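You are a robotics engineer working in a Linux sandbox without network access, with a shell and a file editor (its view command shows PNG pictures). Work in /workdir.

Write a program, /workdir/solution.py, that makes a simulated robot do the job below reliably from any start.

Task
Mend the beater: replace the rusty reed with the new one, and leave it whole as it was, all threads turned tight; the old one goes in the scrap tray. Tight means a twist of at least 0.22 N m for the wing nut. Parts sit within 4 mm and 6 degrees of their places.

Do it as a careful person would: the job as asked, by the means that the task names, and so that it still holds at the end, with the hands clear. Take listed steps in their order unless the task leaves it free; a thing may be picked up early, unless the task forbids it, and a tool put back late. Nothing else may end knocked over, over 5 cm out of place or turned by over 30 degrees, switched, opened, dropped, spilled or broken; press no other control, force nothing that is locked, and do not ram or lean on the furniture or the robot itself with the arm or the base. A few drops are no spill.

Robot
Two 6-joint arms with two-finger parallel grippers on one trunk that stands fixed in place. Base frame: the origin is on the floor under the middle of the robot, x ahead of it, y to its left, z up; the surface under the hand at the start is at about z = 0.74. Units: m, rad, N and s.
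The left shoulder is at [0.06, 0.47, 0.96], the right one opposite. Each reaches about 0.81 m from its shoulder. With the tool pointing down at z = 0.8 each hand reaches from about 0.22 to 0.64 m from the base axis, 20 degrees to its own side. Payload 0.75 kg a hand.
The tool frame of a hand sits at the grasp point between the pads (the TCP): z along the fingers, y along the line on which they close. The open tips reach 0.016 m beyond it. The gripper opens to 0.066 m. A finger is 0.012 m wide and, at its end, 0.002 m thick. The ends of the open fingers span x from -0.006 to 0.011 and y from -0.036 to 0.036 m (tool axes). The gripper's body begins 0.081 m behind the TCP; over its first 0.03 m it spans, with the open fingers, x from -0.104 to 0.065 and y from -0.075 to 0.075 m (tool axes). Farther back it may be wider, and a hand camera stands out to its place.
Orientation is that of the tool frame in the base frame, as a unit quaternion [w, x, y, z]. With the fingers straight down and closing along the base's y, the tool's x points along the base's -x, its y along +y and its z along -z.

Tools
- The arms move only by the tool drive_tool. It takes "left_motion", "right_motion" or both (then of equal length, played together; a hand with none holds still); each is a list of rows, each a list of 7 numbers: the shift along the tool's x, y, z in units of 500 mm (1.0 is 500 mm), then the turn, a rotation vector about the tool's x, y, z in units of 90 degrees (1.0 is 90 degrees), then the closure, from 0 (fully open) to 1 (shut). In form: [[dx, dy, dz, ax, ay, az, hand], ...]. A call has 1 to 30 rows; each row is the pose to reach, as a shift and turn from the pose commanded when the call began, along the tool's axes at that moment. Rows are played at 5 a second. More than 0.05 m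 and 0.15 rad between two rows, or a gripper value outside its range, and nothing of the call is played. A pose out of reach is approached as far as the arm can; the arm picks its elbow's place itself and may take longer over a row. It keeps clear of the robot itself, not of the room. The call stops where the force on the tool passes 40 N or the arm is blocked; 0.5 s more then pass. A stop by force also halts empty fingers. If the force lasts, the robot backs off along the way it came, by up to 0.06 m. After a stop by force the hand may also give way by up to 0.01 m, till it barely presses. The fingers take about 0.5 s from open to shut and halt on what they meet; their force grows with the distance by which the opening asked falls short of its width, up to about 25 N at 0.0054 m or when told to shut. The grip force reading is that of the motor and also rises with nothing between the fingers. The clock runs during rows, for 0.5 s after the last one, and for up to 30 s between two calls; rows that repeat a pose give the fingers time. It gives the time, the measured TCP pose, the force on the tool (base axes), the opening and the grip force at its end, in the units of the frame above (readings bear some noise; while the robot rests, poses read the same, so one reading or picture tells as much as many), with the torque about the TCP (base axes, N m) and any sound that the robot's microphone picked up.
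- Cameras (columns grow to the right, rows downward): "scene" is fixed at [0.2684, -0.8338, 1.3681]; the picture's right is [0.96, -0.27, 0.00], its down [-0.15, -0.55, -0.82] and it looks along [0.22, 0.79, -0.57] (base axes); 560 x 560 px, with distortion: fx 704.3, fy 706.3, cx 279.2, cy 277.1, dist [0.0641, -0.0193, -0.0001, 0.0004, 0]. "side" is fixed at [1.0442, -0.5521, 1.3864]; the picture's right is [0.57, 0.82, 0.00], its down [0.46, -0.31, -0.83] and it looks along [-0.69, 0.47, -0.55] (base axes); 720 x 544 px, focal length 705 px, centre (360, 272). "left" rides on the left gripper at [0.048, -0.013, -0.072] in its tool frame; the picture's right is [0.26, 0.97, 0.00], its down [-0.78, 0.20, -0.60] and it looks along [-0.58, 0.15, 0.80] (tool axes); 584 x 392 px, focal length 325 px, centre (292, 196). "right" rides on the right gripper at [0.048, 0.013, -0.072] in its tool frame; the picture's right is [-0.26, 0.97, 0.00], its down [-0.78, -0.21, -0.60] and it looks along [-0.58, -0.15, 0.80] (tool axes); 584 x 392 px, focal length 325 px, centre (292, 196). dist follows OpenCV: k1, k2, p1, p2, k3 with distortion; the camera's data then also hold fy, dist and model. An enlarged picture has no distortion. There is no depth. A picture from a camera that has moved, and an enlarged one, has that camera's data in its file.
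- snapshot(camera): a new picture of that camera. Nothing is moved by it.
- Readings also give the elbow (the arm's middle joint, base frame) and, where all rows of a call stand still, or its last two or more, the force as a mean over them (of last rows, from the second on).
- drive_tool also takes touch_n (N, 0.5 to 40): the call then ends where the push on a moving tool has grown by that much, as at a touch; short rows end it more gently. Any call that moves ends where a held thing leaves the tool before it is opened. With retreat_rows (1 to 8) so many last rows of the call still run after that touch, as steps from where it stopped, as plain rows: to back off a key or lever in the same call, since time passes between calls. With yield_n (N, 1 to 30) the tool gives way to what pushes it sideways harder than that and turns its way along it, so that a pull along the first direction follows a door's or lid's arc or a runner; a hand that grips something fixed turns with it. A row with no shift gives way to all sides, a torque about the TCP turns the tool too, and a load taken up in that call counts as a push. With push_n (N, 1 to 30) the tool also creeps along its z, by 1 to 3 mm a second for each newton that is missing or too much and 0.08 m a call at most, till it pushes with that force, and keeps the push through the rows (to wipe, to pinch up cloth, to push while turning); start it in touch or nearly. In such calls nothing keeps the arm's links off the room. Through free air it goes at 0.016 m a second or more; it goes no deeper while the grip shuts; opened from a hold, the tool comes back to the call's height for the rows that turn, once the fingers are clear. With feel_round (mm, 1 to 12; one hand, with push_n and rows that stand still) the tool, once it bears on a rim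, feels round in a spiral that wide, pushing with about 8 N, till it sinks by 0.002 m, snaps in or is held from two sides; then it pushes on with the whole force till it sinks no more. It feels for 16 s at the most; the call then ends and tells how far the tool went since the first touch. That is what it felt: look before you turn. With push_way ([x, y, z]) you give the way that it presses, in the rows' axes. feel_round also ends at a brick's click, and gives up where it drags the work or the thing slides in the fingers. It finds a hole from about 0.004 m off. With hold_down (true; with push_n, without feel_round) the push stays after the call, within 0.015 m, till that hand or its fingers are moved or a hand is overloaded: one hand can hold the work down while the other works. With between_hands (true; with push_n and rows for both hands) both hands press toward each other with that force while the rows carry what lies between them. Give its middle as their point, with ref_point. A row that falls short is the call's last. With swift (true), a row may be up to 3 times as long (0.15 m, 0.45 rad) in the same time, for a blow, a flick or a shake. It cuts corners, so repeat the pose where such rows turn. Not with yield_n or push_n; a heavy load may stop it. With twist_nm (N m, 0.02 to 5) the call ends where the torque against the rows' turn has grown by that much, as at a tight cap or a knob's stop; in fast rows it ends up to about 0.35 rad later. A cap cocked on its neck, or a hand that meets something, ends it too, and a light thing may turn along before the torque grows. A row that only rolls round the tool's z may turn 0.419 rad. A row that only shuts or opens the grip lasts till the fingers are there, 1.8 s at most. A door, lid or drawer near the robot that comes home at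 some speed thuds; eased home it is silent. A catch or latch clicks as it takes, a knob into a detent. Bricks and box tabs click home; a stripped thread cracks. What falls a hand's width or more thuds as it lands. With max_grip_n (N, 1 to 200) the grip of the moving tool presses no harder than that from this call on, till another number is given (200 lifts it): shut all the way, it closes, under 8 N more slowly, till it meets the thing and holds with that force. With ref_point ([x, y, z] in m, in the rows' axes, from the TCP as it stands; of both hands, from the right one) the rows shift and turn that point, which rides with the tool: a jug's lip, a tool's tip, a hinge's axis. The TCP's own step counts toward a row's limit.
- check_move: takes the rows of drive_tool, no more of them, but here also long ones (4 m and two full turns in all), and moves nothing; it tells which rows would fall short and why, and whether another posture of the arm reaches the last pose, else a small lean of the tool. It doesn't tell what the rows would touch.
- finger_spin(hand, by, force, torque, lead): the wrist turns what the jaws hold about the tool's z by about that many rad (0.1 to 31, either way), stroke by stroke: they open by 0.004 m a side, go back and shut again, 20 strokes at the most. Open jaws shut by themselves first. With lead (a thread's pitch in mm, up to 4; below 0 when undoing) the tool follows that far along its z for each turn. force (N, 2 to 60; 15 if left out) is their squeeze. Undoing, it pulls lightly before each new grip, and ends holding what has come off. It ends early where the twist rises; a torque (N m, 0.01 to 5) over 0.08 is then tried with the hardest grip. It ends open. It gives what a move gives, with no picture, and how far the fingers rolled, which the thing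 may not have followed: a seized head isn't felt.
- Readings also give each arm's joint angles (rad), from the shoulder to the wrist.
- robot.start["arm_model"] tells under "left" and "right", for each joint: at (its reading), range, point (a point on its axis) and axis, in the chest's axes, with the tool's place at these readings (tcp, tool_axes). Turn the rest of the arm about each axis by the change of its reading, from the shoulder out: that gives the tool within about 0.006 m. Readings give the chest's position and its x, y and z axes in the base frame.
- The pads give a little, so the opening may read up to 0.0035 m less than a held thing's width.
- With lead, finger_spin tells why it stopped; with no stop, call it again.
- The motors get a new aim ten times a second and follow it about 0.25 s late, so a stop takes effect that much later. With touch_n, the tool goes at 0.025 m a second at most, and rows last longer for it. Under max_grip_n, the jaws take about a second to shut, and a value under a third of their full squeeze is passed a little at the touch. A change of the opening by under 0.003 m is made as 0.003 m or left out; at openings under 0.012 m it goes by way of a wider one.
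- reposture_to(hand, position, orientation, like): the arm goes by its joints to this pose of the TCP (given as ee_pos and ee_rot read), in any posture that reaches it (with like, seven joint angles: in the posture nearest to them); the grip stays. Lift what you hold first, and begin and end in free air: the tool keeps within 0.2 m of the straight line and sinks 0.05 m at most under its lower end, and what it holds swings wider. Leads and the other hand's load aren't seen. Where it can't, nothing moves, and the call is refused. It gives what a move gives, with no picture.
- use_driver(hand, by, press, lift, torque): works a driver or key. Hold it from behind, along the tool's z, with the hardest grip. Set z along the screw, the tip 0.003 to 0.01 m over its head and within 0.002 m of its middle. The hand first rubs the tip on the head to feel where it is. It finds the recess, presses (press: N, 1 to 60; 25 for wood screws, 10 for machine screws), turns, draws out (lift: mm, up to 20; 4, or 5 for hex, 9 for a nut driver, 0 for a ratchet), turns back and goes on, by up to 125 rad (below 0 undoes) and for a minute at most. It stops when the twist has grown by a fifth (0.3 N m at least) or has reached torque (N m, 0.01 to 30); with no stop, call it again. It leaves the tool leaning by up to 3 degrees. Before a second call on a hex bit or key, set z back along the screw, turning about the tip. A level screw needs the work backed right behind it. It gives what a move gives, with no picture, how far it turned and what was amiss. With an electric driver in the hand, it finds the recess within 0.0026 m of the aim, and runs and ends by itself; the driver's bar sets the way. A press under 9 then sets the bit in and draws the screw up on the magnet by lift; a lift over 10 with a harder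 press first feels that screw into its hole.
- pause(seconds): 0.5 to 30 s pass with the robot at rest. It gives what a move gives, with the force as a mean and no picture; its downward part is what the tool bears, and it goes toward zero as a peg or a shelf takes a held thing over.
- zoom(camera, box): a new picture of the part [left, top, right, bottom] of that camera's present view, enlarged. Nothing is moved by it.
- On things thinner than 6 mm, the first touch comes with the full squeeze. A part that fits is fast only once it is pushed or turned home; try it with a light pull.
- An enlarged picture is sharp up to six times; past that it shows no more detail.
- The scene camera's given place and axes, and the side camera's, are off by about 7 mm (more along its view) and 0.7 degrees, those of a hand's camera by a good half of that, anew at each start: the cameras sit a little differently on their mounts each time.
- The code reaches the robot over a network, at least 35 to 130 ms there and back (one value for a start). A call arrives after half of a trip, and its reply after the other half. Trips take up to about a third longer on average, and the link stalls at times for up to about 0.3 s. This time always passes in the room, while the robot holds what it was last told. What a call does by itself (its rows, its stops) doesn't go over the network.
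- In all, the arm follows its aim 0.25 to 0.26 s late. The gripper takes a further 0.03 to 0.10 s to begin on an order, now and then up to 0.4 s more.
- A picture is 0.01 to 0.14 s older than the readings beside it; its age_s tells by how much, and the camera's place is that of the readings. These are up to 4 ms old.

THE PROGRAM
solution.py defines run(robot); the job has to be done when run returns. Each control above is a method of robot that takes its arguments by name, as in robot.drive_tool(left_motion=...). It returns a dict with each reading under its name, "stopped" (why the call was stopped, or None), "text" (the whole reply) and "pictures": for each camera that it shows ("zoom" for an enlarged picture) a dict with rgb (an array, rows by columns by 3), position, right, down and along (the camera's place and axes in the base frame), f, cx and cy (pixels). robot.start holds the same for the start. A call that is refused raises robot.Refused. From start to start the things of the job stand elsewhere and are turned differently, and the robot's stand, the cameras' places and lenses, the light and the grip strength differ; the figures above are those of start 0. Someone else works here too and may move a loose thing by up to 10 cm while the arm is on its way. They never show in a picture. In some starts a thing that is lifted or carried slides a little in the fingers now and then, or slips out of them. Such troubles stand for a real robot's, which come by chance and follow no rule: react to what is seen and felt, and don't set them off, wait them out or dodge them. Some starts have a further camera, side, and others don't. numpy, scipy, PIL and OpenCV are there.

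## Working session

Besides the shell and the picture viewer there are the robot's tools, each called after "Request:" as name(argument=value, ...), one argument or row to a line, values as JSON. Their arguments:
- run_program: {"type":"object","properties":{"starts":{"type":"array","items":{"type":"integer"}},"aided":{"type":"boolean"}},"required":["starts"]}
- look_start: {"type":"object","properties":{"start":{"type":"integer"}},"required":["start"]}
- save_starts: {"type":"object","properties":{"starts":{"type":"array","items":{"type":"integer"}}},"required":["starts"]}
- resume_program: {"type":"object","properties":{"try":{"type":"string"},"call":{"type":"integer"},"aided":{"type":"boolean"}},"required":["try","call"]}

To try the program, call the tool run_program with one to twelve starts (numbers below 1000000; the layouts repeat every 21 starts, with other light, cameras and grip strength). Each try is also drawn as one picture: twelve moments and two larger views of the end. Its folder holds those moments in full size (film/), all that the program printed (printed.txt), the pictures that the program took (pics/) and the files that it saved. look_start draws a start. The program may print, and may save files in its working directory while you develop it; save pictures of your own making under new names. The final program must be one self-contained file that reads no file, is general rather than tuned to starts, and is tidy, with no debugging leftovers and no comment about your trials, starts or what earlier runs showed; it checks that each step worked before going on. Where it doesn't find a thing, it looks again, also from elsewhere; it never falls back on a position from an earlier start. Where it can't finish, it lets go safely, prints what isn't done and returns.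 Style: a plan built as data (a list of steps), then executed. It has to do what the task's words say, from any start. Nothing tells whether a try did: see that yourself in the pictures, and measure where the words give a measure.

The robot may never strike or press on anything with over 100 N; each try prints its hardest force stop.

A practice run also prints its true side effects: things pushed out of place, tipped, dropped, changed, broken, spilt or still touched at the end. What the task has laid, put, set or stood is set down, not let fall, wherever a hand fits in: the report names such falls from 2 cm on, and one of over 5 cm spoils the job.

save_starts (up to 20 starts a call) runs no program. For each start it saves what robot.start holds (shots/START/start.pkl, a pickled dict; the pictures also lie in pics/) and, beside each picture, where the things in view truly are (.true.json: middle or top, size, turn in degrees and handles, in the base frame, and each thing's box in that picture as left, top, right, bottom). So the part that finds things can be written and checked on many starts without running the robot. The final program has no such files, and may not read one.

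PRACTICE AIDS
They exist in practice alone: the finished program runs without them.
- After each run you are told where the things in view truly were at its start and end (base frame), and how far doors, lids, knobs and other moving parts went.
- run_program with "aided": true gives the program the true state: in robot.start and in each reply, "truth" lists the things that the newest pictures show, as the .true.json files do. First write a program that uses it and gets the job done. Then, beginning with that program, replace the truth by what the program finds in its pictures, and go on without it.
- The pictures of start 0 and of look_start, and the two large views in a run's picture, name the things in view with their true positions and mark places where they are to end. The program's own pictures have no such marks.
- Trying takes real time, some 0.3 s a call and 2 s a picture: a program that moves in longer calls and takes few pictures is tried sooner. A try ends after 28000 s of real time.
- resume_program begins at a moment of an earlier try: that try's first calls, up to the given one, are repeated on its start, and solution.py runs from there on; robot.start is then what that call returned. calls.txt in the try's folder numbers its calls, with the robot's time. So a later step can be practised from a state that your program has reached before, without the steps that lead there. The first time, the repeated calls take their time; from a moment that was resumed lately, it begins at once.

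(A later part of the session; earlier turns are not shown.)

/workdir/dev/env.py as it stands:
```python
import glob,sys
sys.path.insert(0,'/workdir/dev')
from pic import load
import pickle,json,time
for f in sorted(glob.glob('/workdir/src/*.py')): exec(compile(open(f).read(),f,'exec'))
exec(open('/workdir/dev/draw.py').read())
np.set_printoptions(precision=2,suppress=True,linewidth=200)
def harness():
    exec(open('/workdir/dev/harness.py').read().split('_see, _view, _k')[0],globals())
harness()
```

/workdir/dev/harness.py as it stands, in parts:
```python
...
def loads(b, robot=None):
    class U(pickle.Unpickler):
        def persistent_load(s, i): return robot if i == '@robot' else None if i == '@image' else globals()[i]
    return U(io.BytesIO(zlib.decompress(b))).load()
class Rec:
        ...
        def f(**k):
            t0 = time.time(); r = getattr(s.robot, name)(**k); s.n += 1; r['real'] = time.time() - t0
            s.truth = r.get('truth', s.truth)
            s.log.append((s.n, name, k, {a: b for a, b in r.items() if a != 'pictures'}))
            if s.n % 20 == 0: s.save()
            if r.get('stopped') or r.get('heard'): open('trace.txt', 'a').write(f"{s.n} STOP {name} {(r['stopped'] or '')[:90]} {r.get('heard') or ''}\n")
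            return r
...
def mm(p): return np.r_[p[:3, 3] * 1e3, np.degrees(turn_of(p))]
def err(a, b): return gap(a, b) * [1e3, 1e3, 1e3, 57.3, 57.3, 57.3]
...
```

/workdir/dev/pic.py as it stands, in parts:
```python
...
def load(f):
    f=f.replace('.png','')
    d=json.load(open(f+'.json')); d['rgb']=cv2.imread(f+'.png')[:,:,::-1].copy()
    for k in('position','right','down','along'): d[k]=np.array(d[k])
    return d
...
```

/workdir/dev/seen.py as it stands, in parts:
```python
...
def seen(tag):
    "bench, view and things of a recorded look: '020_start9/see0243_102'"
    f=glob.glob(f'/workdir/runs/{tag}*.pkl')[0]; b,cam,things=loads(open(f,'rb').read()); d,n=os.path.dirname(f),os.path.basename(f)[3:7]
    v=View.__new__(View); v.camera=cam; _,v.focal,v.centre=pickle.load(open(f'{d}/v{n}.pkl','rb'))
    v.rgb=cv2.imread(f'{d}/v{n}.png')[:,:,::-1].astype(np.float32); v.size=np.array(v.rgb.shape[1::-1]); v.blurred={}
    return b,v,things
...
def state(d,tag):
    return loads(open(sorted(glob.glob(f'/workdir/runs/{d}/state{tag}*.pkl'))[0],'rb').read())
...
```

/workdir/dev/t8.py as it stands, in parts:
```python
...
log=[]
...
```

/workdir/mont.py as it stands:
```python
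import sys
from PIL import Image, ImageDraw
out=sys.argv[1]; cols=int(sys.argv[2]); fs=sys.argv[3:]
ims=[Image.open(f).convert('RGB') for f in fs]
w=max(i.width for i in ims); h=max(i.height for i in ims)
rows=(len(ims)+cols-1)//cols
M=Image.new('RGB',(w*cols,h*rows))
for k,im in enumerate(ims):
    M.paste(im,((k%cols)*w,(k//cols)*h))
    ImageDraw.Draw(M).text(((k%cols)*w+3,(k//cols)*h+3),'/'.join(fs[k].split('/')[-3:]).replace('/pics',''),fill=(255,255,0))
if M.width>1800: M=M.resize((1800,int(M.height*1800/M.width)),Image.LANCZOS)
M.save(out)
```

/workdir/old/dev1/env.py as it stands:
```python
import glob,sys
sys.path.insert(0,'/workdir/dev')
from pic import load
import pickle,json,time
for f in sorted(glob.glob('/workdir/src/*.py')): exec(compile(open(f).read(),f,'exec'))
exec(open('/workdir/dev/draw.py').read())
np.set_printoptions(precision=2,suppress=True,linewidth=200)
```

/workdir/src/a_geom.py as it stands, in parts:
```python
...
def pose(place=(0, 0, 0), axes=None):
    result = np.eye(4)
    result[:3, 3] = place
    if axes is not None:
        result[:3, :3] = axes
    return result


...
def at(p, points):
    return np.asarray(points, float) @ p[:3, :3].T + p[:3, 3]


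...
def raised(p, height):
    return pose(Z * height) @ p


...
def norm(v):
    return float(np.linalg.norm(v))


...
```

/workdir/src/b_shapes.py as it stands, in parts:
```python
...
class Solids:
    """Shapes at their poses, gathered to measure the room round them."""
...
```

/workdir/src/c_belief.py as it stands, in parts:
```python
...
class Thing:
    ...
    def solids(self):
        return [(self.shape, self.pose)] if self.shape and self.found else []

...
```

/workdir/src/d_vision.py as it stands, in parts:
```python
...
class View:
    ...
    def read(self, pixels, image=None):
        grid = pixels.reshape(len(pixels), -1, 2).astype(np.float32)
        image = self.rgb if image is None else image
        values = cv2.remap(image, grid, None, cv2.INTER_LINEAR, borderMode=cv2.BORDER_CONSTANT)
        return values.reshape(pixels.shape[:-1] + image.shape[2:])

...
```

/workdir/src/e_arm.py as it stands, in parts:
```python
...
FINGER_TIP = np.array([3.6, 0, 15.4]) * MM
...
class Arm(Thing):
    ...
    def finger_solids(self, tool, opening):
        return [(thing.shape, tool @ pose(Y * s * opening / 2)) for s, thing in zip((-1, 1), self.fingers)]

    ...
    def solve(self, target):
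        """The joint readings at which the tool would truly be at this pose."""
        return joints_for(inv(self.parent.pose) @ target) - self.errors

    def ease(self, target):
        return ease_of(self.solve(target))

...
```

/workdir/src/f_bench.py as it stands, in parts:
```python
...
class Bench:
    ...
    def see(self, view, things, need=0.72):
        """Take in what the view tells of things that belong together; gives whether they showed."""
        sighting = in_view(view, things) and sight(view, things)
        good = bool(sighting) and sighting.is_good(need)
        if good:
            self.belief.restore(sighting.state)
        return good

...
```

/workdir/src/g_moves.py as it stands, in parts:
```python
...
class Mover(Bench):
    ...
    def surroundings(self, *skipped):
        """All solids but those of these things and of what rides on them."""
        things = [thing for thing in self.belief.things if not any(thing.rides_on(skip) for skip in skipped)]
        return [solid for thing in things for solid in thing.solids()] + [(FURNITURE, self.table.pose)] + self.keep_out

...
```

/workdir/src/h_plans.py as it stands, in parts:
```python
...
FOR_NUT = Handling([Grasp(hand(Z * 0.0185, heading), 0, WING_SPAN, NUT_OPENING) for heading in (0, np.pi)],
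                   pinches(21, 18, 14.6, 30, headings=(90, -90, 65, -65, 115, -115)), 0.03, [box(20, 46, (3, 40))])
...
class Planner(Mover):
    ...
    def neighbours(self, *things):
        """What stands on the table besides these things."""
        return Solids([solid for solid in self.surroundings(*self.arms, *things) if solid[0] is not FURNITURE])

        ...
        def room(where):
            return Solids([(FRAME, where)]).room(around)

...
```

```bash
cd /workdir; export OMP_NUM_THREADS=1; cat > /tmp/t3.py <<'E'
import glob,pickle,re,numpy as np,sys
for a in sys.argv[1:]:
    d,side=a.split(':'); d='runs/'+d
    L={n:(name,k,r) for n,name,k,r in pickle.load(open(d+'/log.pkl','rb'))}; t=open(d+'/trace.txt').read()
    for seg in re.split(r'\n(?=\[)',t):
        if f'{side} nut on tight call' in seg[:60] or f'off the {side} nut' in seg[:60]:
            out=[]
            for n,z,j,T,w,s in re.findall(r'(\d+) stroke z([\d.]+) j(\S+) T(\S+) w(\S+) ?(STOP)?',seg):
                r=L[int(n)][2]; p=np.array(r[side+'_ee_pos']); N=[x for x in r.get('truth',[]) if x['name']=='wing nut']; B=[x for x in r.get('truth',[]) if x['name'] in('reed cap','loom beater')]
                if not N or not B: continue
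                x=min(N,key=lambda x:np.linalg.norm(x['centre']-p))
                out.append(f"{(B[0]['yaw']-x['yaw'])%180:.0f}:{x['foot_top_z'][0]*1e3-800:.0f},{x['centre'][2]*1e3-800:.0f},{x['foot_top_z'][1]*1e3-800:.0f}:{T}")
            print(a,seg[:14],' '.join(out))
E
python /tmp/t3.py 029_start116:right 029_start116:left 029_start135:left 029_start212:right 029_start211:right 028_start124:right 028_start124:left 028_start133:right 028_start118:right
```

```text
029_start116:right [4] take off t 15:75,86,96:0.01 16:76,86,97:0.01 16:76,87,97:0.01 17:77,87,98:-0.06 17:77,88,98:-0.05 18:78,88,99:-0.11 19:78,89,99:0.02 19:78,89,100:-0.09 20:79,90,100:-0.07 21:79,90,101:-0.02 21:80,91,101:-0.07 22:81,91,102:-0.06 22:80,92,103:-0.02 22:80,92,103:0.03
029_start116:right [10] screw the 62:81,91,102:-0.00 61:80,91,101:0.09 60:79,90,100:0.07 60:79,90,100:0.05 60:78,89,99:0.05 59:78,88,99:0.03 58:77,88,99:-0.01 58:77,87,98:-0.01 57:76,87,97:0.10 56:76,86,97:0.06 56:76,86,97:0.01 55:75,86,96:0.10 18:75,85,96:-0.18 19:75,85,96:0.29 22:75,85,96:0.28 25:75,85,96:0.35 28:75,85,96:0.39 28:75,85,96:0.04
029_start116:left [5] take off t 112:75,85,96:-0.02 113:75,86,96:-0.09 114:76,86,97:-0.05 114:76,87,97:-0.11 116:77,87,98:-0.06 117:77,88,98:-0.07 117:78,88,99:-0.06 118:78,89,99:-0.04 118:79,89,100:-0.08 119:79,90,100:-0.06 121:80,90,101:-0.08 121:80,91,101:-0.09 121:81,91,102:0.01 122:80,93,105:-0.01 122:80,92,104:0.01
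029_start116:left [11] screw the 160:80,91,101:0.09 159:80,90,101:0.05 158:79,90,100:0.00 157:79,89,100:0.04 156:78,89,99:0.07 155:78,88,99:0.08 155:77,88,98:0.01 154:77,87,98:0.01 153:76,87,97:-0.02 153:76,86,97:0.06 152:75,86,97:0.04 152:75,85,96:0.01 19:75,85,96:-0.24 19:75,85,96:0.22 22:75,85,96:0.30 25:75,85,96:0.32 28:75,85,96:0.37 28:75,85,96:0.10
029_start135:left [5] take off t 1:75,86,96:-0.03 2:76,86,97:-0.07 2:76,87,97:-0.03 3:77,87,98:-0.04 4:77,88,98:-0.05 5:78,88,99:-0.06 6:78,89,99:-0.04 6:79,89,100:-0.02 7:80,90,101:-0.03 9:80,90,101:-0.03 10:80,91,101:0.01 11:81,91,102:-0.01 12:80,92,103:0.01 12:80,92,103:0.03
029_start135:left [11] screw the 179:80,91,101:0.02 178:80,90,101:0.03 177:79,90,100:0.03 176:79,89,100:0.04 175:78,89,99:0.04 175:78,88,99:0.06 174:77,88,98:0.07 173:77,87,98:0.02 173:76,87,97:0.09 173:76,86,97:0.04 172:75,86,96:0.07 171:75,85,96:0.07 71:75,85,96:-0.17 71:75,85,96:0.22 75:75,85,96:0.25 78:75,85,96:0.28 81:75,85,96:0.32 83:75,85,96:0.42 84:75,85,96:0.06
029_start212:right [4] take off t 38:75,85,96:0.00 40:75,86,96:-0.07 41:76,86,97:-0.11 42:76,87,98:-0.08 44:77,87,98:-0.03 45:77,88,99:-0.09 46:78,88,99:-0.09 46:78,89,99:-0.07 47:79,89,100:-0.04 48:79,90,100:-0.07 48:80,90,101:-0.02 49:80,91,101:0.00 49:81,91,102:0.02 49:82,94,105:-0.03
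029_start212:right [10] screw the 85:80,91,101:0.06 83:80,91,102:0.09 83:80,91,102:0.07 82:81,92,103:0.01 82:78,89,99:0.01 82:78,88,99:0.07 81:77,88,98:0.06 81:77,87,98:0.02 80:76,87,97:0.09 79:76,86,97:0.06 78:75,86,96:-0.00 77:75,85,96:0.01 108:75,85,96:-0.18 108:75,85,96:0.19 112:75,85,96:0.19 115:75,85,96:0.31 118:75,85,96:0.34 120:75,85,96:0.38 120:75,85,96:0.01
029_start211:right [4] take off t 11:75,86,96:-0.07 12:76,86,97:-0.08 12:76,87,97:-0.05 13:77,87,98:0.01 14:77,88,98:-0.05 13:77,88,99:-0.04 14:78,89,99:-0.07 15:78,89,100:-0.06 15:79,90,100:-0.10 16:79,90,101:0.02 17:80,91,101:-0.02 18:81,92,102:0.04 19:80,92,103:-0.05 19:80,92,104:0.01
029_start211:right [10] screw the 59:80,91,101:0.03 57:80,91,101:-0.01 57:79,90,100:0.02 57:79,90,101:0.04 56:78,89,100:-0.01 56:78,88,99:-0.01 55:78,88,99:0.05 54:77,88,98:0.07 53:77,87,98:0.09 54:76,86,97:0.03 53:76,86,97:0.07 53:75,86,96:0.09 40:75,85,96:-0.17 40:75,85,96:0.22 43:75,85,96:0.27 45:75,85,96:0.28 47:75,85,96:0.34 47:75,85,96:-0.07 48:75,85,96:0.41 51:75,85,96:0.38 54:75,85,96:0.48 54:75,85,96:0.15
028_start124:right [4] take off t 18:75,86,96:-0.06 20:75,86,97:-0.04 21:76,87,97:-0.01 21:76,87,98:-0.03 21:77,88,98:-0.02 22:78,88,99:-0.09 23:78,89,99:-0.08 24:79,89,100:-0.07 25:79,90,100:-0.03 26:79,90,101:-0.06 26:80,91,101:-0.09 27:80,91,102:-0.06 27:80,92,103:-0.04 27:80,92,104:0.02
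028_start124:right [10] screw the 66:81,92,103:-0.02 64:80,91,101:-0.02 63:80,90,101:0.02 62:79,90,100:0.03 62:79,89,100:0.07 62:78,89,99:-0.03 61:78,88,99:0.04 60:77,88,98:0.04 60:77,87,98:0.07 59:76,87,97:0.01 59:76,86,97:0.05 59:75,86,96:0.06 59:75,85,96:0.05 146:75,85,96:-0.21 146:75,85,96:0.28 149:75,85,96:0.26 152:75,85,96:0.33 154:75,85,96:0.40 154:75,85,96:0.08
028_start124:left [5] take off t 116:75,85,96:-0.06 116:75,86,96:-0.12 115:76,86,97:-0.05 117:76,87,97:-0.06 117:77,87,98:-0.02 118:77,88,98:-0.05 117:78,88,99:-0.07 119:78,89,99:-0.02 119:79,89,100:-0.02 120:79,90,100:-0.06 120:80,90,101:-0.05 120:80,91,102:-0.07 120:80,91,102:-0.07 119:80,92,104:0.04
028_start124:left [11] screw the 164:81,91,102:0.01 163:80,90,101:0.02 162:79,90,100:0.05 161:79,89,100:0.06 160:78,89,99:0.07 159:78,89,99:0.00 158:77,88,99:0.08 157:77,88,98:0.03 157:76,87,97:0.02 157:76,86,97:0.06 156:75,86,96:0.06 156:75,85,96:0.04 69:75,85,96:-0.16 69:75,85,96:0.21 72:75,85,96:0.27 75:75,85,96:0.36 78:75,85,96:0.45 78:75,85,96:0.07
028_start133:right [4] take off t 20:75,86,96:-0.07 21:75,86,97:-0.05 22:76,87,97:-0.04 23:77,87,98:-0.01 23:77,88,98:0.01 24:77,88,99:-0.06 24:78,88,99:-0.02 25:78,89,100:-0.05 26:79,89,100:-0.05 26:80,90,101:-0.06 27:80,91,101:-0.03 29:81,92,103:-0.07 30:80,92,104:-0.02 31:80,93,105:-0.02
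028_start133:right [10] screw the 67:81,92,102:0.03 66:80,91,101:0.04 65:80,90,101:0.01 65:79,90,100:0.04 64:79,89,100:0.04 64:78,89,99:0.06 64:78,88,99:0.06 63:77,88,98:0.01 62:77,87,98:0.06 62:76,87,97:0.04 61:76,86,97:0.03 61:75,86,96:0.03 60:75,85,96:0.05 78:75,85,96:-0.22 78:75,85,96:0.25 81:75,85,96:0.30 84:75,85,96:0.35 87:75,85,96:0.41 87:75,85,96:0.10
028_start118:right [4] take off t 42:75,85,96:-0.05 43:75,86,96:-0.04 44:76,87,97:0.03 45:76,87,97:-0.07 47:77,88,98:-0.06 47:77,88,98:-0.07 48:78,88,99:-0.06 49:78,89,100:-0.07 50:79,90,100:-0.08 51:80,90,101:-0.02 53:80,91,102:-0.04 55:81,92,103:-0.05 54:81,93,104:-0.00 54:80,92,105:-0.06
028_start118:right [10] screw the 89:80,91,101:0.04 89:80,90,101:0.03 88:79,90,101:0.06 86:79,90,100:0.08 85:78,89,100:0.01 84:78,88,99:0.03 84:77,88,98:0.04 83:77,88,98:0.10 82:76,87,98:0.06 81:76,86,97:0.09 80:75,86,96:0.06 79:75,85,96:0.07 151:75,85,96:-0.23 152:75,85,96:0.20 155:75,85,96:0.22 158:75,85,96:0.30 161:75,85,96:0.32 162:75,85,96:0.37 163:75,85,96:-0.01
```

```bash
cd /workdir; export OMP_NUM_THREADS=1; for s in 301 302 308 312; do echo == $s; awk '/^\[11\]/{on=1} /^\[12\]/{on=0} on&&!/stroke/' runs/030_start$s/trace.txt | cut -c1-200 | head -24; done; grep -E "see03[12]" runs/030_start302/sees.txt | cut -c1-200; echo;  grep -E "see03[23]" runs/030_start312/sees.txt | cut -c1-200
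```

```text
== 301
[11] screw the right nut on tight call 360 t 826
368 TROUBLE ('the right nut has been moved',) screw_on>take>lift_out>reach_for>confirm
378 shut_on right right nut w0.0381
380 see_load True w0.0381 [ -0.53  -1.08  17.17   0.74 178.55   2.63]
384 see_load True w0.0381 [  -3.08   -1.23   18.74   -0.8  -173.54   -2.69]
385 see_load True w0.0381 [  -1.23   -1.55   19.06   -1.04 -178.83   -2.79]
388 see_load True w0.0381 [  -1.17   -1.56   18.67   -1.01 -178.9    -2.93]
389 see_load True w0.0381 [  -0.97   -1.45   18.44   -1.2  -179.05   -2.76]
392 see_load True w0.0381 [  -0.99   -1.34   18.31   -1.33 -179.2    -3.07]
393 see_load True w0.0381 [  -0.91   -1.46   18.27   -1.27 -179.3    -3.08]
397 see_load True w0.0377 [  -1.     -1.61   17.15   -1.28 -177.92   -3.51]
398 see_load True w0.0377 [ -0.83  -1.51  17.88   0.97 179.73   3.63]
400 see_load True w0.0377 [ -0.85  -1.4   17.68   0.99 179.35   4.24]
401 see_load True w0.0377 [ -0.78  -1.49  17.66   0.74 179.28   4.26]
402 align [ 0.46  0.45 -1.32]
407 see_load True w0.036 [   1.64   -3.5    13.19   -4.82 -165.92  -16.53]
408 see_load True w0.036 [  -0.17   -3.86   13.25   -1.53 -178.31  -19.27]
408 TROUBLE ('the right nut sits askew in the fingers',) <lambda>>screw_on>fit>enter>watch
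413 see_load True w0.036 [  -0.21   -3.87   13.28   -1.28 -178.41  -19.44]
427 shut_on right right nut w0.0371
429 see_load True w0.0371 [   0.23   -0.45   17.04 -178.38   -0.69   -2.37]
433 see_load True w0.0371 [   1.57   -0.42   15.98 -178.33   -0.79   -3.41]
434 see_load True w0.0371 [   0.53   -0.53   16.35 -178.27   -0.92   -2.86]
437 see_load True w0.0371 [   0.57   -0.54   16.35 -178.11   -1.19   -3.02]
== 302
[11] screw the right nut on tight call 311 t 770
320 TROUBLE ('the right nut has been moved',) screw_on>take>lift_out>reach_for>confirm
323 TROUBLE ('no arm can take the right nut where it has to go',) run>carry_out><lambda>>screw_on>take
326 TROUBLE ('no arm can take the right nut where it has to go',) run>carry_out><lambda>>screw_on>take
329 TROUBLE ('no arm can take the right nut where it has to go',) run>carry_out><lambda>>screw_on>take
331 TROUBLE ('no arm can take the right nut where it has to go',) run>carry_out><lambda>>screw_on>take
end 331 814.4
== 308
[11] screw the right nut on tight call 291 t 701
299 TROUBLE ('the right nut has been moved',) screw_on>take>lift_out>reach_for>confirm
309 shut_on right right nut w0.0381
311 see_load True w0.0381 [ -1.04  -1.05  18.23  -0.27 178.61   2.48]
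314 see_load True w0.0372 [  -1.73   -1.21   18.23    1.95 -173.57   -0.08]
315 see_load True w0.0372 [ -1.27  -0.46  17.78  -1.35 178.44   1.45]
318 see_load True w0.0372 [  -1.22   -0.53   17.24    1.93 -178.32   -0.64]
319 see_load True w0.0372 [ -1.12  -0.4   17.61  -1.05 178.99   0.82]
322 see_load True w0.0372 [  -1.55   -0.4    17.34    1.37 -178.54   -0.27]
323 see_load True w0.0372 [ -1.16  -0.37  17.59  -0.74 179.04   0.52]
323 align [ 0.08 -0.01 -0.24]
331 see_load True w0.0372 [ -1.19  -0.35  17.31  -0.9  178.81   0.74]
332 see_load True w0.0372 [ -1.16  -0.4   17.24  -0.69 178.66   0.78]
384 STOP drive_tool stopped in row 28 (right hand): the torque grew by the amount asked; the commanded pose is 
== 312
[11] screw the right nut on tight call 319 t 828
332 STOP drive_tool stopped in row 1 (right hand): the force on the tool passed its limit at 40 N (the reading 
332 TROUBLE ('the right hand did not get hold of the right nut',) screw_on>take>lift_out>g>shut_on
347 shut_on right right nut w0.0371
349 see_load True w0.0371 [  -0.76   -0.37   17.49 -179.61    0.57    0.64]
353 see_load True w0.0371 [   0.61   -0.31   17.72 -179.54    0.67    4.75]
354 see_load True w0.0371 [  -0.31   -0.38   17.13 -179.7     1.2     3.37]
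357 see_load True w0.0371 [  -0.27   -0.37   17.07 -179.57    1.16    3.85]
358 see_load True w0.0371 [  -0.4    -0.36   16.85 -179.73    0.58   -0.07]
362 see_load True w0.0371 [  -0.2    -0.34   16.86 -179.42    0.36    3.39]
363 see_load True w0.0371 [  -0.15   -0.43   16.73 -179.43    0.42    2.58]
363 align [0.73 0.02 1.24]
368 see_load True w0.0371 [  -0.14   -0.48   16.78 -179.41    0.42    2.82]
369 see_load True w0.0371 [  -0.19   -0.28   16.68 -179.49    0.16    2.43]
422 STOP drive_tool stopped in row 28 (right hand): the torque grew by the amount asked; the commanded pose is 
see0310_149 right beater+cap ok=True n=216 share=0.98 surprise=0.5 moved=[ 0.11 -0.02 -0.02 -0.01 -0.   -0.01] prior=[0.35 0.32 0.28 0.07 0.11 0.12] 0.1s
see0311_150 left  beater+cap ok=True n=158 share=0.95 surprise=1.6 moved=[ 0.68 -0.49  0.2  -0.04 -0.11 -0.05] prior=[0.92 1.02 0.64 0.13 0.14 0.14] 0.1s
see0315_151 right right nut ok=True n=43 share=0.92 surprise=0.3 moved=[-0.41 -0.05 -0.24 -0.03  0.06 -0.11] prior=[0.99 1.09 0.62 0.17 0.15 0.35] 0.5s
see0319_152 left  right nut ok=True n=17 share=0.92 surprise=7.5 moved=[51.48 20.79  0.01  0.   -0.01  7.52] prior=[22.03 22.04  1.05  0.17  0.16  7.01] 0.6s

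see0322_164 right right nut ok=True n=42 share=0.78 surprise=0.3 moved=[-0.48  0.13 -0.19  0.01  0.05 -0.08] prior=[1.11 1.07 0.69 0.15 0.16 0.36] 0.7s
see0324_165 right right nut ok=True n=67 share=0.89 surprise=0.6 moved=[ 0.38  0.02 -0.13  0.   -0.03  0.01] prior=[0.58 0.57 0.63 0.13 0.14 0.26] 0.1s
see0326_166 right right nut ok=True n=84 share=0.90 surprise=0.8 moved=[ 0.22  0.26  0.06  0.02 -0.04  0.01] prior=[0.41 0.38 0.47 0.13 0.13 0.2 ] 0.1s
see0337_167 right right nut ok=True n=44 share=0.85 surprise=0.8 moved=[ 2.81 -0.81 -0.04  0.   -0.02 -0.76] prior=[4.47 4.46 0.58 0.15 0.15 1.41] 0.6s
see0339_168 right right nut ok=True n=68 share=0.89 surprise=0.6 moved=[ 0.36  0.19 -0.09  0.   -0.01  0.1 ] prior=[0.65 0.61 0.59 0.14 0.15 0.37] 0.1s
```

View /workdir/runs/030_start302/film.png

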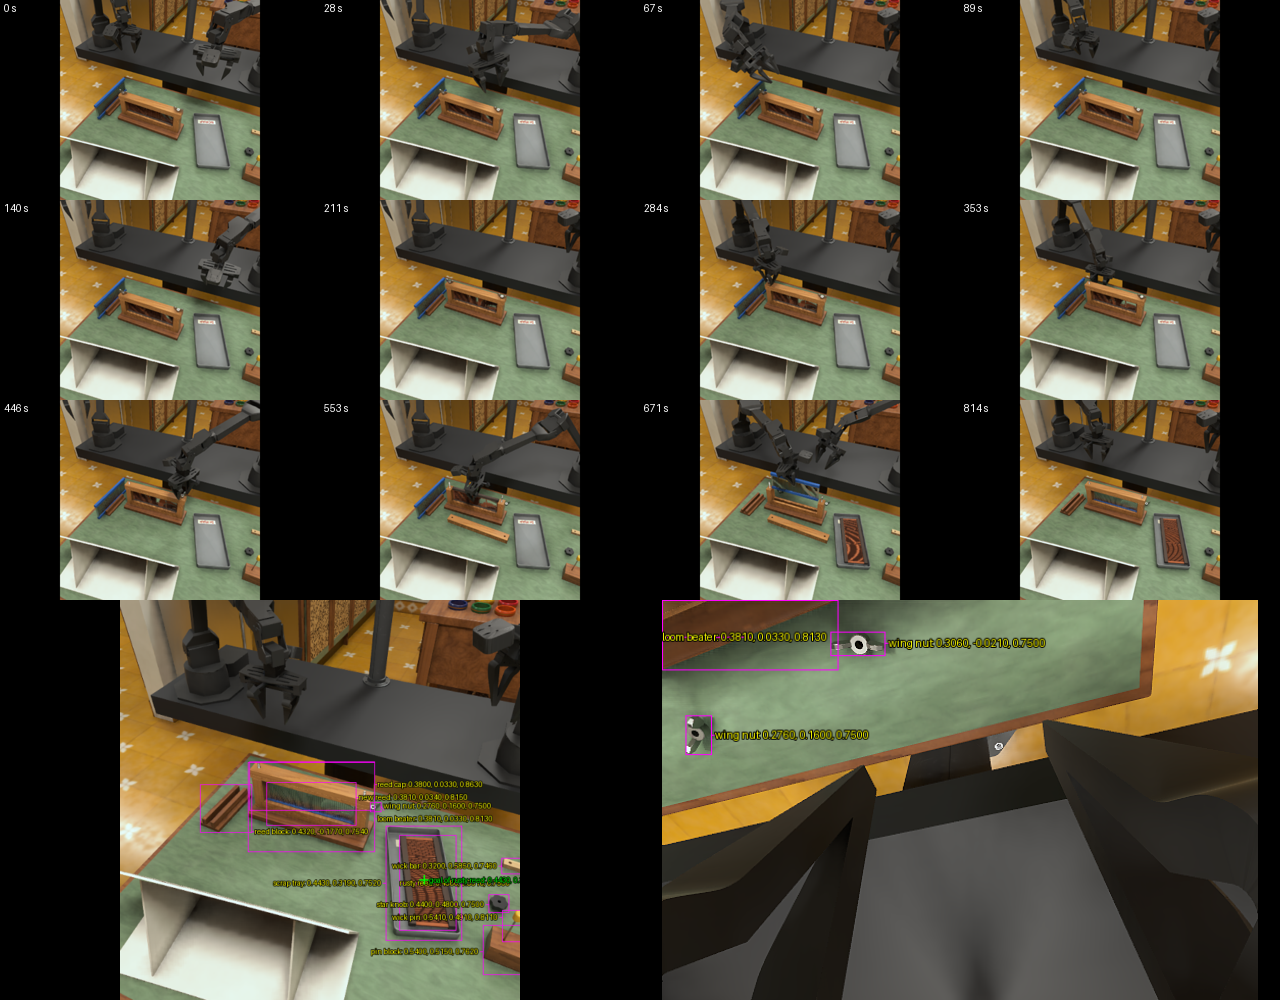

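```bash
cd /workdir; export OMP_NUM_THREADS=1 OPENBLAS_NUM_THREADS=1; grep -E "see03(6|7)" runs/030_start301/sees.txt | cut -c1-170;echo; grep -E "see0(29|30)" runs/030_start308/sees.txt | cut -c1-170; cat dev/t8.py; cat dev/mock.py; python - <<'E'
exec(open('/workdir/dev/seen.py').read())
b=state('030_start302','R_323'); nut=b.nuts['right']
print(mm(nut.pose),mm(b.frame.pose))
wide = Solids(b.surroundings(*b.arms, nut)); close=b.neighbours(nut)
for arm in b.arms:
  rows=[]
  for g in FOR_NUT.grasps+FOR_NUT.makeshifts:
    t=nut.pose@g.tool
    e=min(arm.ease(t),arm.ease(raised(t,.03)))
    if e>-.1: rows.append((Solids(arm.solids(arm.solve(t))).room(wide)*1e3,Solids(arm.finger_solids(t,g.opening)).room(close)*1e3,e,t[:3,2],t[:3,0]))
  for r in sorted(rows,key=lambda r:-r[0])[:6]: print(arm.name,*[np.round(x,2) for x in r])
L={n:(name,k,r) for n,name,k,r in pickle.load(open('runs/030_start312/log.pkl','rb'))}
for n in range(320,348):
    name,k,r=L[n]
    if 'right_force' in r: print(n,name,r['right_ee_pos'],r['right_force'],r['right_width'],(r.get('stopped') or '')[:200])
E
```

```text
see0360_195 left  beater+cap ok=True n=161 share=0.98 surprise=0.8 moved=[ 0.13 -0.3  -0.17 -0.03  0.02 -0.  ] prior=[0.95 1.04 0.63 0.14 0.14 0.15] 0.1s
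see0363_196 right right nut ok=True n=43 share=0.92 surprise=0.2 moved=[ 0.   -0.4  -0.07 -0.05 -0.    0.14] prior=[0.99 1.07 0.59 0.16 0.14 0.39] 0.4s
see0367_197 left  right nut ok=True n=21 share=0.92 surprise=0.2 moved=[ 0.05  0.41 -0.09  0.02  0.    0.85] prior=[5.66 5.7  0.97 0.17 0.17 1.77] 0.5s
see0373_198 right right nut ok=True n=43 share=0.90 surprise=5.9 moved=[-0.04  0.49 -0.01  0.   -0.04  1.81] prior=[1.69 1.67 0.66 0.16 0.15 0.76] 0.5s
see0375_199 right right nut ok=True n=64 share=0.87 surprise=1.2 moved=[ 0.2   0.16  0.01  0.01 -0.04  0.35] prior=[0.59 0.64 0.62 0.15 0.13 0.34] 0.1s
see0377_200 right right nut ok=True n=79 share=0.91 surprise=0.4 moved=[-0.07  0.13 -0.13  0.   -0.01  0.07] prior=[0.37 0.43 0.46 0.14 0.13 0.23] 0.1s

see0290_136 left  beater+cap ok=True n=328 share=0.94 surprise=1.5 moved=[-0.11  0.03 -0.01  0.04 -0.03 -0.02] prior=[0.38 0.36 0.36 0.05 0.07 0.07] 0.1s
see0291_137 right beater+cap ok=True n=207 share=0.96 surprise=3.5 moved=[-0.74 -0.89 -0.94 -0.16  0.1   0.06] prior=[0.94 1.07 0.56 0.14 0.14 0.13] 0.1s
see0294_138 right right nut ok=True n=43 share=0.80 surprise=0.8 moved=[ 0.69 -0.15  0.35  0.02 -0.08 -0.16] prior=[1.03 1.08 0.65 0.14 0.15 0.36] 0.6s
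see0298_139 left  right nut ok=True n=19 share=0.98 surprise=0.0 moved=[-0.13 -0.63 -0.19  0.02  0.01 -0.03] prior=[5.67 5.63 1.57 0.18 0.18 1.77] 0.5s
see0304_140 right right nut ok=True n=42 share=0.84 surprise=1.6 moved=[-0.97 -0.1  -0.01  0.02  0.04 -0.82] prior=[1.67 2.62 0.58 0.14 0.15 0.74] 0.7s
see0306_141 right right nut ok=True n=65 share=0.81 surprise=0.3 moved=[ 0.04  0.11 -0.22  0.    0.   -0.09] prior=[0.71 0.6  0.56 0.13 0.15 0.35] 0.0s
see0308_142 right right nut ok=True n=80 share=0.83 surprise=0.3 moved=[-0.1  -0.17 -0.12 -0.01  0.   -0.02] prior=[0.45 0.35 0.42 0.12 0.13 0.26] 0.0s
# cap recovery on the kinematic stand-in
src=open('/workdir/dev/t5.py').read().split('for i in [int')[0].replace("0.007 if a.opening<.01 else","0.007 if a.opening<.01 else .0235 if abs(a.opening-.012)<1e-4 else")
exec(src)
log=[]
def wrap(name):
    f=getattr(Job,name)
    def g(s,*a,**k):
        log.append(name[:4]+(':'+desc((0,a[0],a[2]))[5:].replace(' ','') if name=='lift_out' else '')); return f(s,*a,**k)
    setattr(Fake,name,g)
for n in('rake','hand_over','lift_out','lay'): wrap(n)
def find(s,thing,near,*a):
  if thing is not s.cap: return Job.find(s,thing,near,*a)
  thing.value=pose(np.r_[near[:2,3]-thing.pose[:2,3],0])@thing.value; thing.value=flat(*at(thing.value,.012*Z)[:2],0,yaw_of(thing.value))@tumbled(ROLL0)
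Fake.find=find
i=int(sys.argv[1]); b=fake(i)
for w,step in PLAN[:6]: step(b)
import copy
for a in b.arms: del a.drive
del b.link.call, b.mat.add
robot=b.link.robot; b.link.robot=None; S=dumps(b); print('frame',mm(b.frame.pose),'spot',mm(b.spot(b.cap)[3]))
for dx,dz,roll,yaw in [(-.1,0,180,5),(-.1,0,90,-5),(-.1,0,-90,0),(-.064,0,0,0),(-.064,0,180,0),(-.036,.016,0,0),(-.056,.003,-35,0),(-.056,.003,145,0),(-.13,0,180,25),(.09,0,180,0),(.064,0,0,0),(-.15,0,90,0)]:
    c=fake(i); d=loads(S); ROLL0=round(roll/90)*90
    for t,u in zip(c.belief.things,d.belief.things):
        t.value,t.found=u.value,u.found; t.parent=u.parent and c.belief.things[d.belief.things.index(u.parent)]
    for a,u in zip(c.arms,d.arms): a.joints,a.aim,a.cached=u.joints,u.aim,None
    c.mat.bare=d.mat.bare; c.home=d.home
    c.cap.place(inv(c.table.pose)@c.frame.pose@flat(dx,0,dz,yaw*DEG)@tumbled(roll),doubts(1),c.table); log.clear(); t0=time.time()
    try:
        c.remove_cap(); log.append('|'); c.fit_cap(); r='ok'
    except Trouble as e: r=str(e)+' '+'>'.join(f.name for f in traceback.extract_tb(e.__traceback__)[1:])
    print(dx,dz,roll,yaw,*log,r,f'{time.time()-t0:.0f}s',flush=True)
# kinematic stand-in for the robot, for checking the planning offline
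exec(open('/workdir/dev/env.py').read())
T=pickle.load(open('/workdir/dev/layouts.pkl','rb'))
class R: pass
def setup(i,cls):
    r=R(); r.start=pickle.load(open(f'/workdir/shots/{i}/start.pkl','rb')); b=cls(r)
    tr=lambda n:[t for t in T[i] if t['name']==n][0]
    for th,n,o in((b.frame,'loom beater',90),(b.block,'new reed',90),(b.tray,'scrap tray',0)):
        t=tr(n); th.place(flat(*t['centre'][:2],0,np.radians(t['yaw']+o)),doubts(1,0,0,1)); b.mark_found(th,True)
    x,y=b.frame.pose[:2,3]; c=b.mat.cells
    b.mat.bare[:]=(c[...,0]>max(x-.256+.015,.18))&(c[...,1]>y-.3+.015)&(c[...,0]<x+.11)&(c[...,1]<y+.41)
    b.keep_out=[(NEIGHBOURS,pose(b.frame.pose[:3,3]))]
    return b
def desc(c):
    if c is None: return 'NONE'
    g=c[2].tool; return f'{c[0]:.2f} {c[1].name[0]} lean{np.degrees(np.arcsin(-g[2,0]*-1)):.0f} off{at(g,FINGER_TIP)[1]*1e3:.0f}'
[342.78 -74.39 738.9    0.     0.     7.47] [383.08  35.35 738.9    0.    -0.     2.4 ]
left -5.36 -7.42 -0.06 [ 0.32 -0.5  -0.81] [-0.43  0.68 -0.59]
left -7.6 -7.42 0.09 [ 0.08 -0.58 -0.81] [-0.11  0.8  -0.59]
left -9.0 -8.0 0.12 [ 0.27 -0.42 -0.87] [-0.46  0.73 -0.5 ]
left -9.1 -8.0 0.21 [ 0.06 -0.5  -0.87] [-0.11  0.86 -0.5 ]
left -9.18 -7.07 0.27 [ 0.05 -0.4  -0.91] [ 0.12 -0.91  0.41]
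left -9.46 -7.07 -0.08 [ 0.22 -0.34 -0.91] [ 0.49 -0.77  0.41]
right -1.63 -7.73 -0.05 [ 0.18  0.56 -0.81] [-0.24 -0.77 -0.59]
right -4.2 -9.99 -0.06 [ 0.15  0.48 -0.87] [-0.26 -0.83 -0.5 ]
right -5.36 -7.42 0.17 [ 0.32 -0.5  -0.81] [-0.43  0.68 -0.59]
right -7.6 -7.42 -0.01 [ 0.08 -0.58 -0.81] [-0.11  0.8  -0.59]
right -8.62 -9.88 0.04 [ 0.12  0.39 -0.91] [-0.28 -0.87 -0.41]
right -9.0 -8.0 0.23 [ 0.27 -0.42 -0.87] [-0.46  0.73 -0.5 ]
320 drive_tool [0.2028, -0.0197, 0.9984] [0.6, -0.7, 0.1] 0.0395 
321 drive_tool [0.4571, -0.1293, 0.8376] [2.2, 1.8, 3.7] 0.0395 
323 drive_tool [0.4528, -0.1259, 0.7819] [1.0, 1.6, 1.9] 0.0528 
325 drive_tool [0.451, -0.1253, 0.7567] [-2.2, -0.7, 4.7] 0.0528 
327 drive_tool [0.4512, -0.1252, 0.7567] [-5.9, -4.2, 8.5] 0.0528 
328 drive_tool [0.4514, -0.125, 0.7566] [-8.5, -5.4, 7.7] 0.0528 
329 drive_tool [0.4512, -0.125, 0.7563] [-8.6, -4.6, 11.1] 0.0536 
330 drive_tool [0.4513, -0.1248, 0.7563] [-3.9, 0.1, 15.8] 0.0536 
331 drive_tool [0.4512, -0.1248, 0.7563] [-8.1, -2.9, 15.1] 0.0536 
332 drive_tool [0.4531, -0.1259, 0.7568] [-2.4, -1.0, -0.1] 0.0486 stopped in row 1 (right hand): the force on the tool passed its limit at 40 N (the readings are from after the stop); the commanded pose is now the measured one
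333 drive_tool [0.453, -0.1259, 0.7568] [0.3, -0.7, 0.7] 0.0486 
334 drive_tool [0.4526, -0.1258, 0.7568] [-0.9, -2.1, -0.7] 0.0556 
335 drive_tool [0.4528, -0.1266, 0.8124] [3.1, 3.0, -5.2] 0.0556 
336 drive_tool [0.448, -0.1249, 0.8347] [0.1, -0.3, -3.5] 0.0556 
338 drive_tool [0.4549, -0.125, 0.7845] [0.9, 0.2, 3.1] 0.0525 
340 drive_tool [0.4549, -0.1265, 0.7575] [-0.5, 0.7, 2.1] 0.0525 
342 drive_tool [0.4549, -0.1266, 0.7566] [3.0, 3.5, 6.7] 0.0528 
343 drive_tool [0.455, -0.1265, 0.7566] [-6.6, -4.8, 5.0] 0.0525 
344 drive_tool [0.4551, -0.1263, 0.7566] [-2.5, -1.7, 7.4] 0.0528 
345 drive_tool [0.4551, -0.1262, 0.7566] [-8.1, -5.4, 7.9] 0.0528 
346 drive_tool [0.4553, -0.1262, 0.7566] [-10.2, -6.4, 7.0] 0.0532 
347 drive_tool [0.4599, -0.1264, 0.7567] [2.3, 1.9, 8.6] 0.0371 
```

```bash
cd /workdir; export OMP_NUM_THREADS=1 OPENBLAS_NUM_THREADS=1; python - <<'E'
exec(open('/workdir/dev/seen.py').read())
for s,tag in ((301,'R_368'),(302,'R_320'),(308,'R_299')):
    d=f'030_start{s}'; a=state(d,'11'); b=state(d,tag); print(s,mm(a.nuts['right'].pose),mm(b.nuts['right'].pose),mm(a.nuts['left'].pose),mm(a.frame.pose))
b,v,th=seen('030_start312/see0326'); b.see(v,th); nut=th[0]; arm=b.right
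print(mm(nut.pose),mm(b.frame.pose),mm(b.table.pose),arm.grasp.tool)
L={n:(name,k,r) for n,name,k,r in pickle.load(open('runs/030_start312/log.pkl','rb'))}
for n in (325,327,328,329,330,331,332):
    arm.read(L[n][2]); t=nut.pose@arm.grasp.tool
    print(n,(at(t,FINGER_TIP)-at(arm.pose,FINGER_TIP))*1e3,err(arm.pose,t)[3:],[np.round(at(f.pose,f.shape[0].corners)[:,2].min()*1e3,1) for f in arm.fingers],L[n][2]['right_force'])
E
python mont.py /tmp/o.png 3 runs/030_start312/see0324*.jpg runs/030_start312/see0326*.jpg runs/030_start312/see0341*.jpg runs/030_start302/see0315*.jpg runs/030_start302/v0317.png runs/030_start302/see0319*.jpg runs/030_start301/v0365.png runs/030_start301/see0367*.jpg runs/030_start308/see0298*.jpg
```

```text
301 [ 262.92 -104.    738.78   -0.      0.     90.21] [269.88 -14.49 738.78  -0.     0.    88.56] [261.69 150.42 738.78   0.     0.    90.87] [370.06  23.33 738.78   0.     0.     1.92]
302 [291.49 -95.25 738.9    0.     0.     0.03] [342.78 -74.39 738.9    0.     0.     7.47] [276.78 162.82 738.9    0.    -0.    45.7 ] [383.07  35.37 738.9    0.    -0.     2.4 ]
308 [ 515.3  -234.63  738.91    0.      0.     -0.35] [ 467.29 -297.69  738.91    0.      0.      2.4 ] [336.19 140.91 738.91  -0.    -0.    -2.27] [ 351.56 -104.13  738.91   -0.     -0.     11.59]
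[ 455.12 -125.63  739.08   -0.     -0.    179.68] [362.53  22.22 739.08  -0.    -0.    -1.09] [  0.    -0.   739.08   0.     0.     0.  ] [[ 1.   -0.   -0.    0.  ]
 [-0.   -1.    0.    0.  ]
 [-0.    0.   -1.    0.02]
 [ 0.    0.    0.    1.  ]]
325 [ 2.68 -0.42  0.97] [-0.07 -0.27  0.02] [np.float64(741.1), np.float64(741.2)] [-2.2, -0.7, 4.7]
327 [ 2.54 -0.58  0.94] [-0.2  -0.33  0.27] [np.float64(741.1), np.float64(741.3)] [-5.9, -4.2, 8.5]
328 [ 2.23 -0.65  1.1 ] [ 0.07  0.02 -0.15] [np.float64(741.1), np.float64(741.0)] [-8.5, -5.4, 7.7]
329 [ 2.4  -0.68  1.44] [0.12 0.05 0.01] [np.float64(740.8), np.float64(740.7)] [-8.6, -4.6, 11.1]
330 [ 2.26 -0.9   1.43] [0.06 0.11 0.  ] [np.float64(740.8), np.float64(740.7)] [-3.9, 0.1, 15.8]
331 [ 2.35 -0.91  1.43] [ 0.06  0.1  -0.  ] [np.float64(740.8), np.float64(740.7)] [-8.1, -2.9, 15.1]
332 [0.41 0.19 0.92] [-0.03  0.37  0.12] [np.float64(741.2), np.float64(741.2)] [-2.4, -1.0, -0.1]
```

View /tmp/o.png

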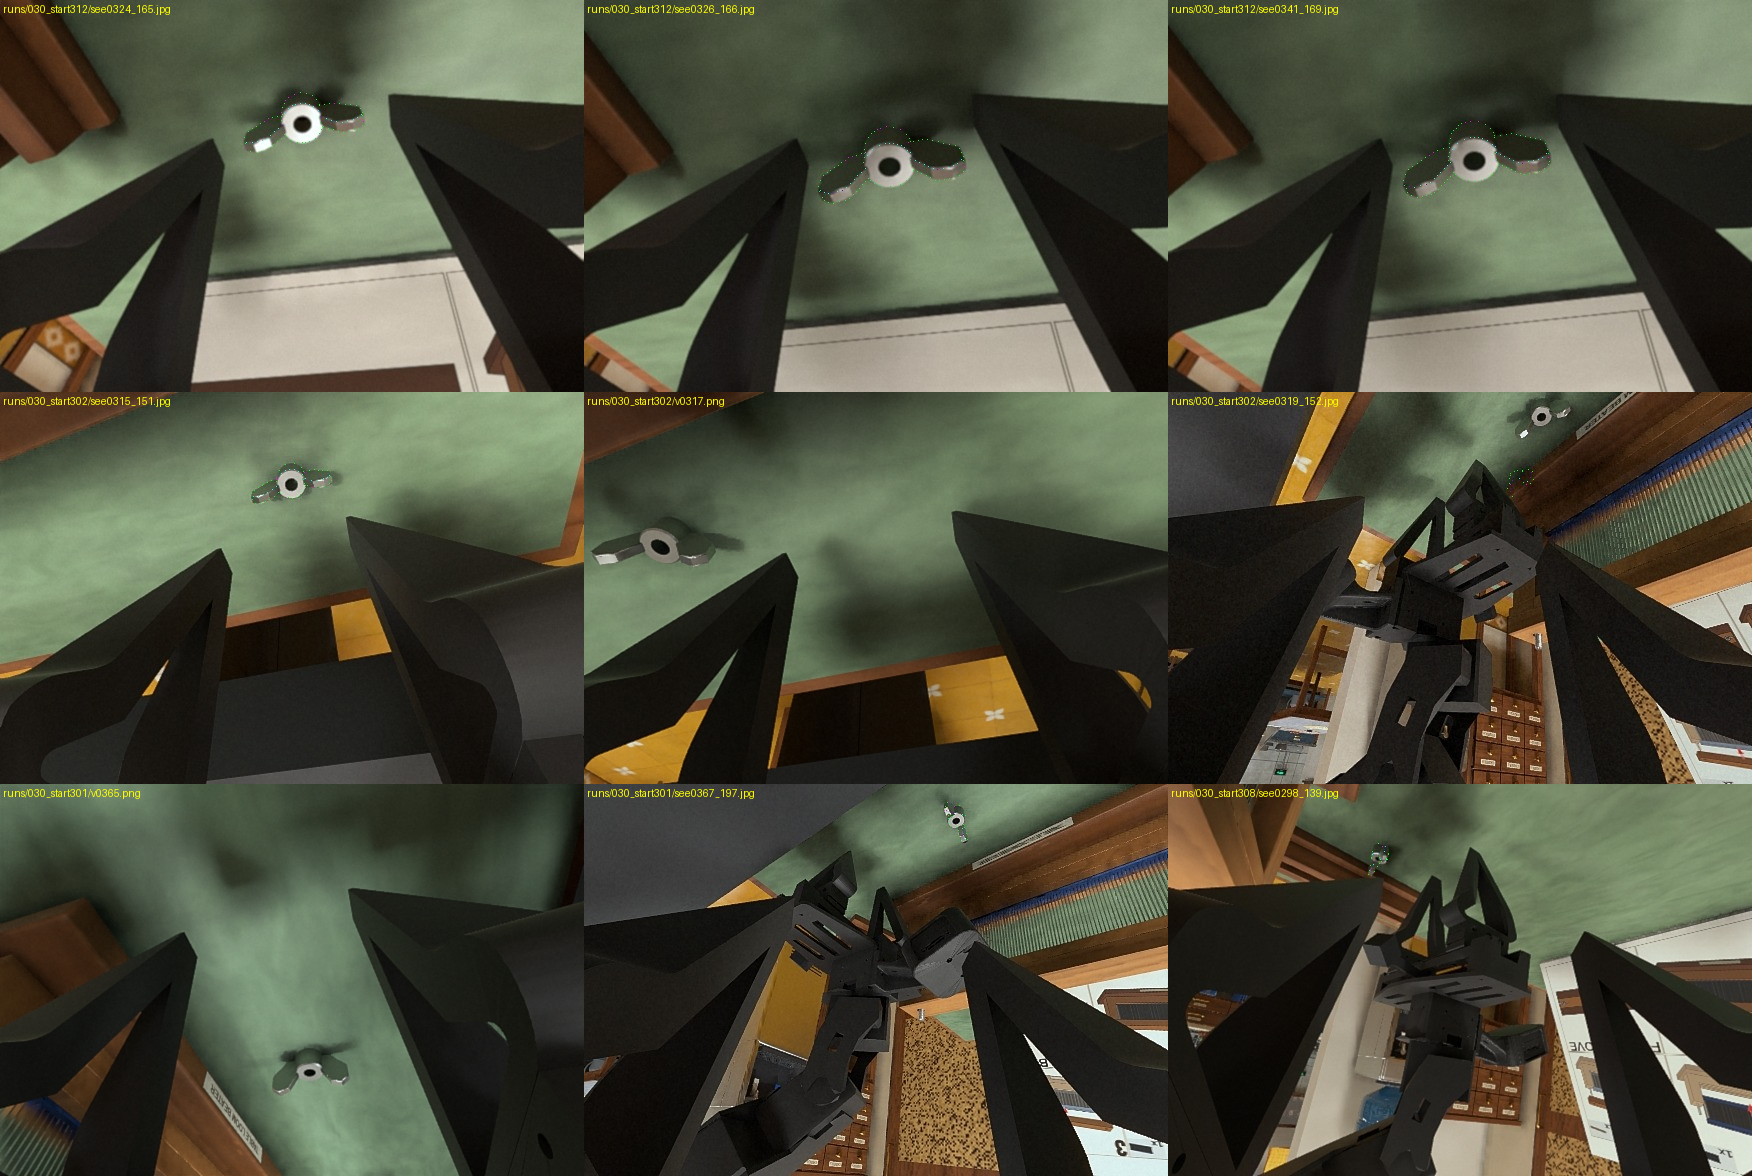

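```bash
cd /workdir; export OMP_NUM_THREADS=1 OPENBLAS_NUM_THREADS=1; cat > /tmp/t4.py <<'E'
exec(open('/workdir/dev/seen.py').read())
import re
rows=[]
for d in sorted(glob.glob('runs/030_*')+glob.glob('runs/029_*')):
    t=open(d+'/trace.txt').read(); L={n:(name,k,r) for n,name,k,r in pickle.load(open(d+'/log.pkl','rb'))}; sees=sorted(glob.glob(d+'/see*.pkl'))
    for m in re.finditer(r'(\d+) shut_on (\w+) (\w+) nut w(\S+)\n\d+ see_load \w+ \S+ \[(.*?)\]',t):
        n=int(m[1]); f=[f for f in sees if int(os.path.basename(f)[3:7])<n][-1]
        b,cam,th=loads(open(f,'rb').read()); nut=b.nuts[m[3]]
        if nut.parent is not b.table: continue
        arm=getattr(b,m[2]); k=max(i for i in L if i<n and 'left_force' in L[i][2]); arm.read(L[k][2])
        tip=min(at(f.pose,f.shape[0].corners)[:,2].min() for f in arm.fingers)-b.table.pose[2,3]
        rows.append((round(tip*1e3,1),L[k][2][m[2]+'_force'][2],L[n][2][m[2]+'_force'][2],n-int(os.path.basename(f)[3:7]),float(m[4]),m[5].split()[2],d[5:],m[2]))
for r in sorted(rows): print(*r)
E
python /tmp/t4.py
```

```text
1.3 2.1 4.9 5 0.0374 16.62 029_start214 right
1.3 11.9 8.9 6 0.0371 15.95 030_start311 right
1.4 6.2 5.9 6 0.0372 16.7 029_start228 right
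1.4 12.5 6.1 4 0.0372 17. 029_start225 right
1.6 10.5 6.0 2 0.0371 17.04 030_start301 right
1.8 2.8 1.2 2 0.0372 16.92 030_start308 left
1.8 3.1 0.9 1 0.0373 17.09 029_start220 right
1.9 2.7 1.9 4 0.0372 17.19 029_start116 right
1.9 2.9 3.7 3 0.0373 17.55 029_start212 left
1.9 3.3 4.9 2 0.0371 16.59 029_start222 right
1.9 7.0 8.6 6 0.0371 17.49 030_start312 right
2.1 0.3 0.9 3 0.0373 17.27 029_start216 right
2.1 3.3 2.4 2 0.037 16.68 029_start210 right
2.2 2.6 1.9 1 0.0374 16.77 030_start301 left
2.2 2.6 4.2 3 0.0373 17.47 030_start303 right
2.2 2.7 1.9 2 0.0371 16.98 029_start133 right
2.3 3.8 2.4 1 0.0371 15.77 030_start310 right
2.4 2.8 5.1 1 0.0371 17.23 029_start135 right
2.4 14.4 9.7 6 0.0368 15.97 030_start304 left
2.6 3.0 4.1 2 0.0374 17.83 030_start306 right
2.6 3.9 4.4 1 0.013 17.27 029_start210 right
2.6 3.9 6.7 1 0.0373 16.46 029_start216 left
2.7 3.5 7.3 1 0.037 16.87 030_start304 right
2.7 5.2 6.4 1 0.0372 16.52 029_start210 left
2.8 3.2 2.1 1 0.0371 17.02 030_start309 right
2.9 3.2 1.2 1 0.038 17.27 029_start225 left
2.9 8.1 9.3 1 0.0371 17.08 030_start310 left
3.0 -5.0 1.1 6 0.0389 18.65 029_start214 left
3.0 2.3 7.0 1 0.0368 16.03 030_start309 left
3.0 3.2 7.2 1 0.0381 17.17 030_start301 right
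3.0 5.9 8.5 1 0.037 16.85 029_start228 left
3.1 2.7 2.3 1 0.037 16.88 030_start306 left
3.1 7.1 8.7 1 0.037 16.74 030_start303 left
3.2 3.0 3.1 1 0.0388 18.48 030_start312 left
3.2 3.4 2.7 1 0.0378 17.2 029_start133 left
3.4 2.5 3.1 1 0.0375 17.52 030_start307 left
3.4 3.3 5.9 1 0.037 16.93 029_start220 left
3.4 3.8 3.9 1 0.0373 17.63 029_start211 left
3.4 5.8 6.2 1 0.0371 17.13 029_start135 left
3.5 3.5 3.0 1 0.0372 17.27 029_start222 left
3.5 3.8 2.6 1 0.037 17.45 029_start212 right
3.7 2.1 4.2 1 0.0373 17.24 030_start305 left
3.7 2.9 1.7 1 0.038 18.01 030_start307 right
3.9 3.6 1.8 1 0.0389 18.91 029_start211 right
3.9 3.7 2.9 1 0.0378 17.12 029_start116 left
4.0 3.4 2.3 1 0.0371 17.56 030_start311 left
4.1 3.6 4.5 1 0.0381 18.23 030_start308 right
4.5 -5.8 0.3 4 0.0389 20.51 030_start305 right
```

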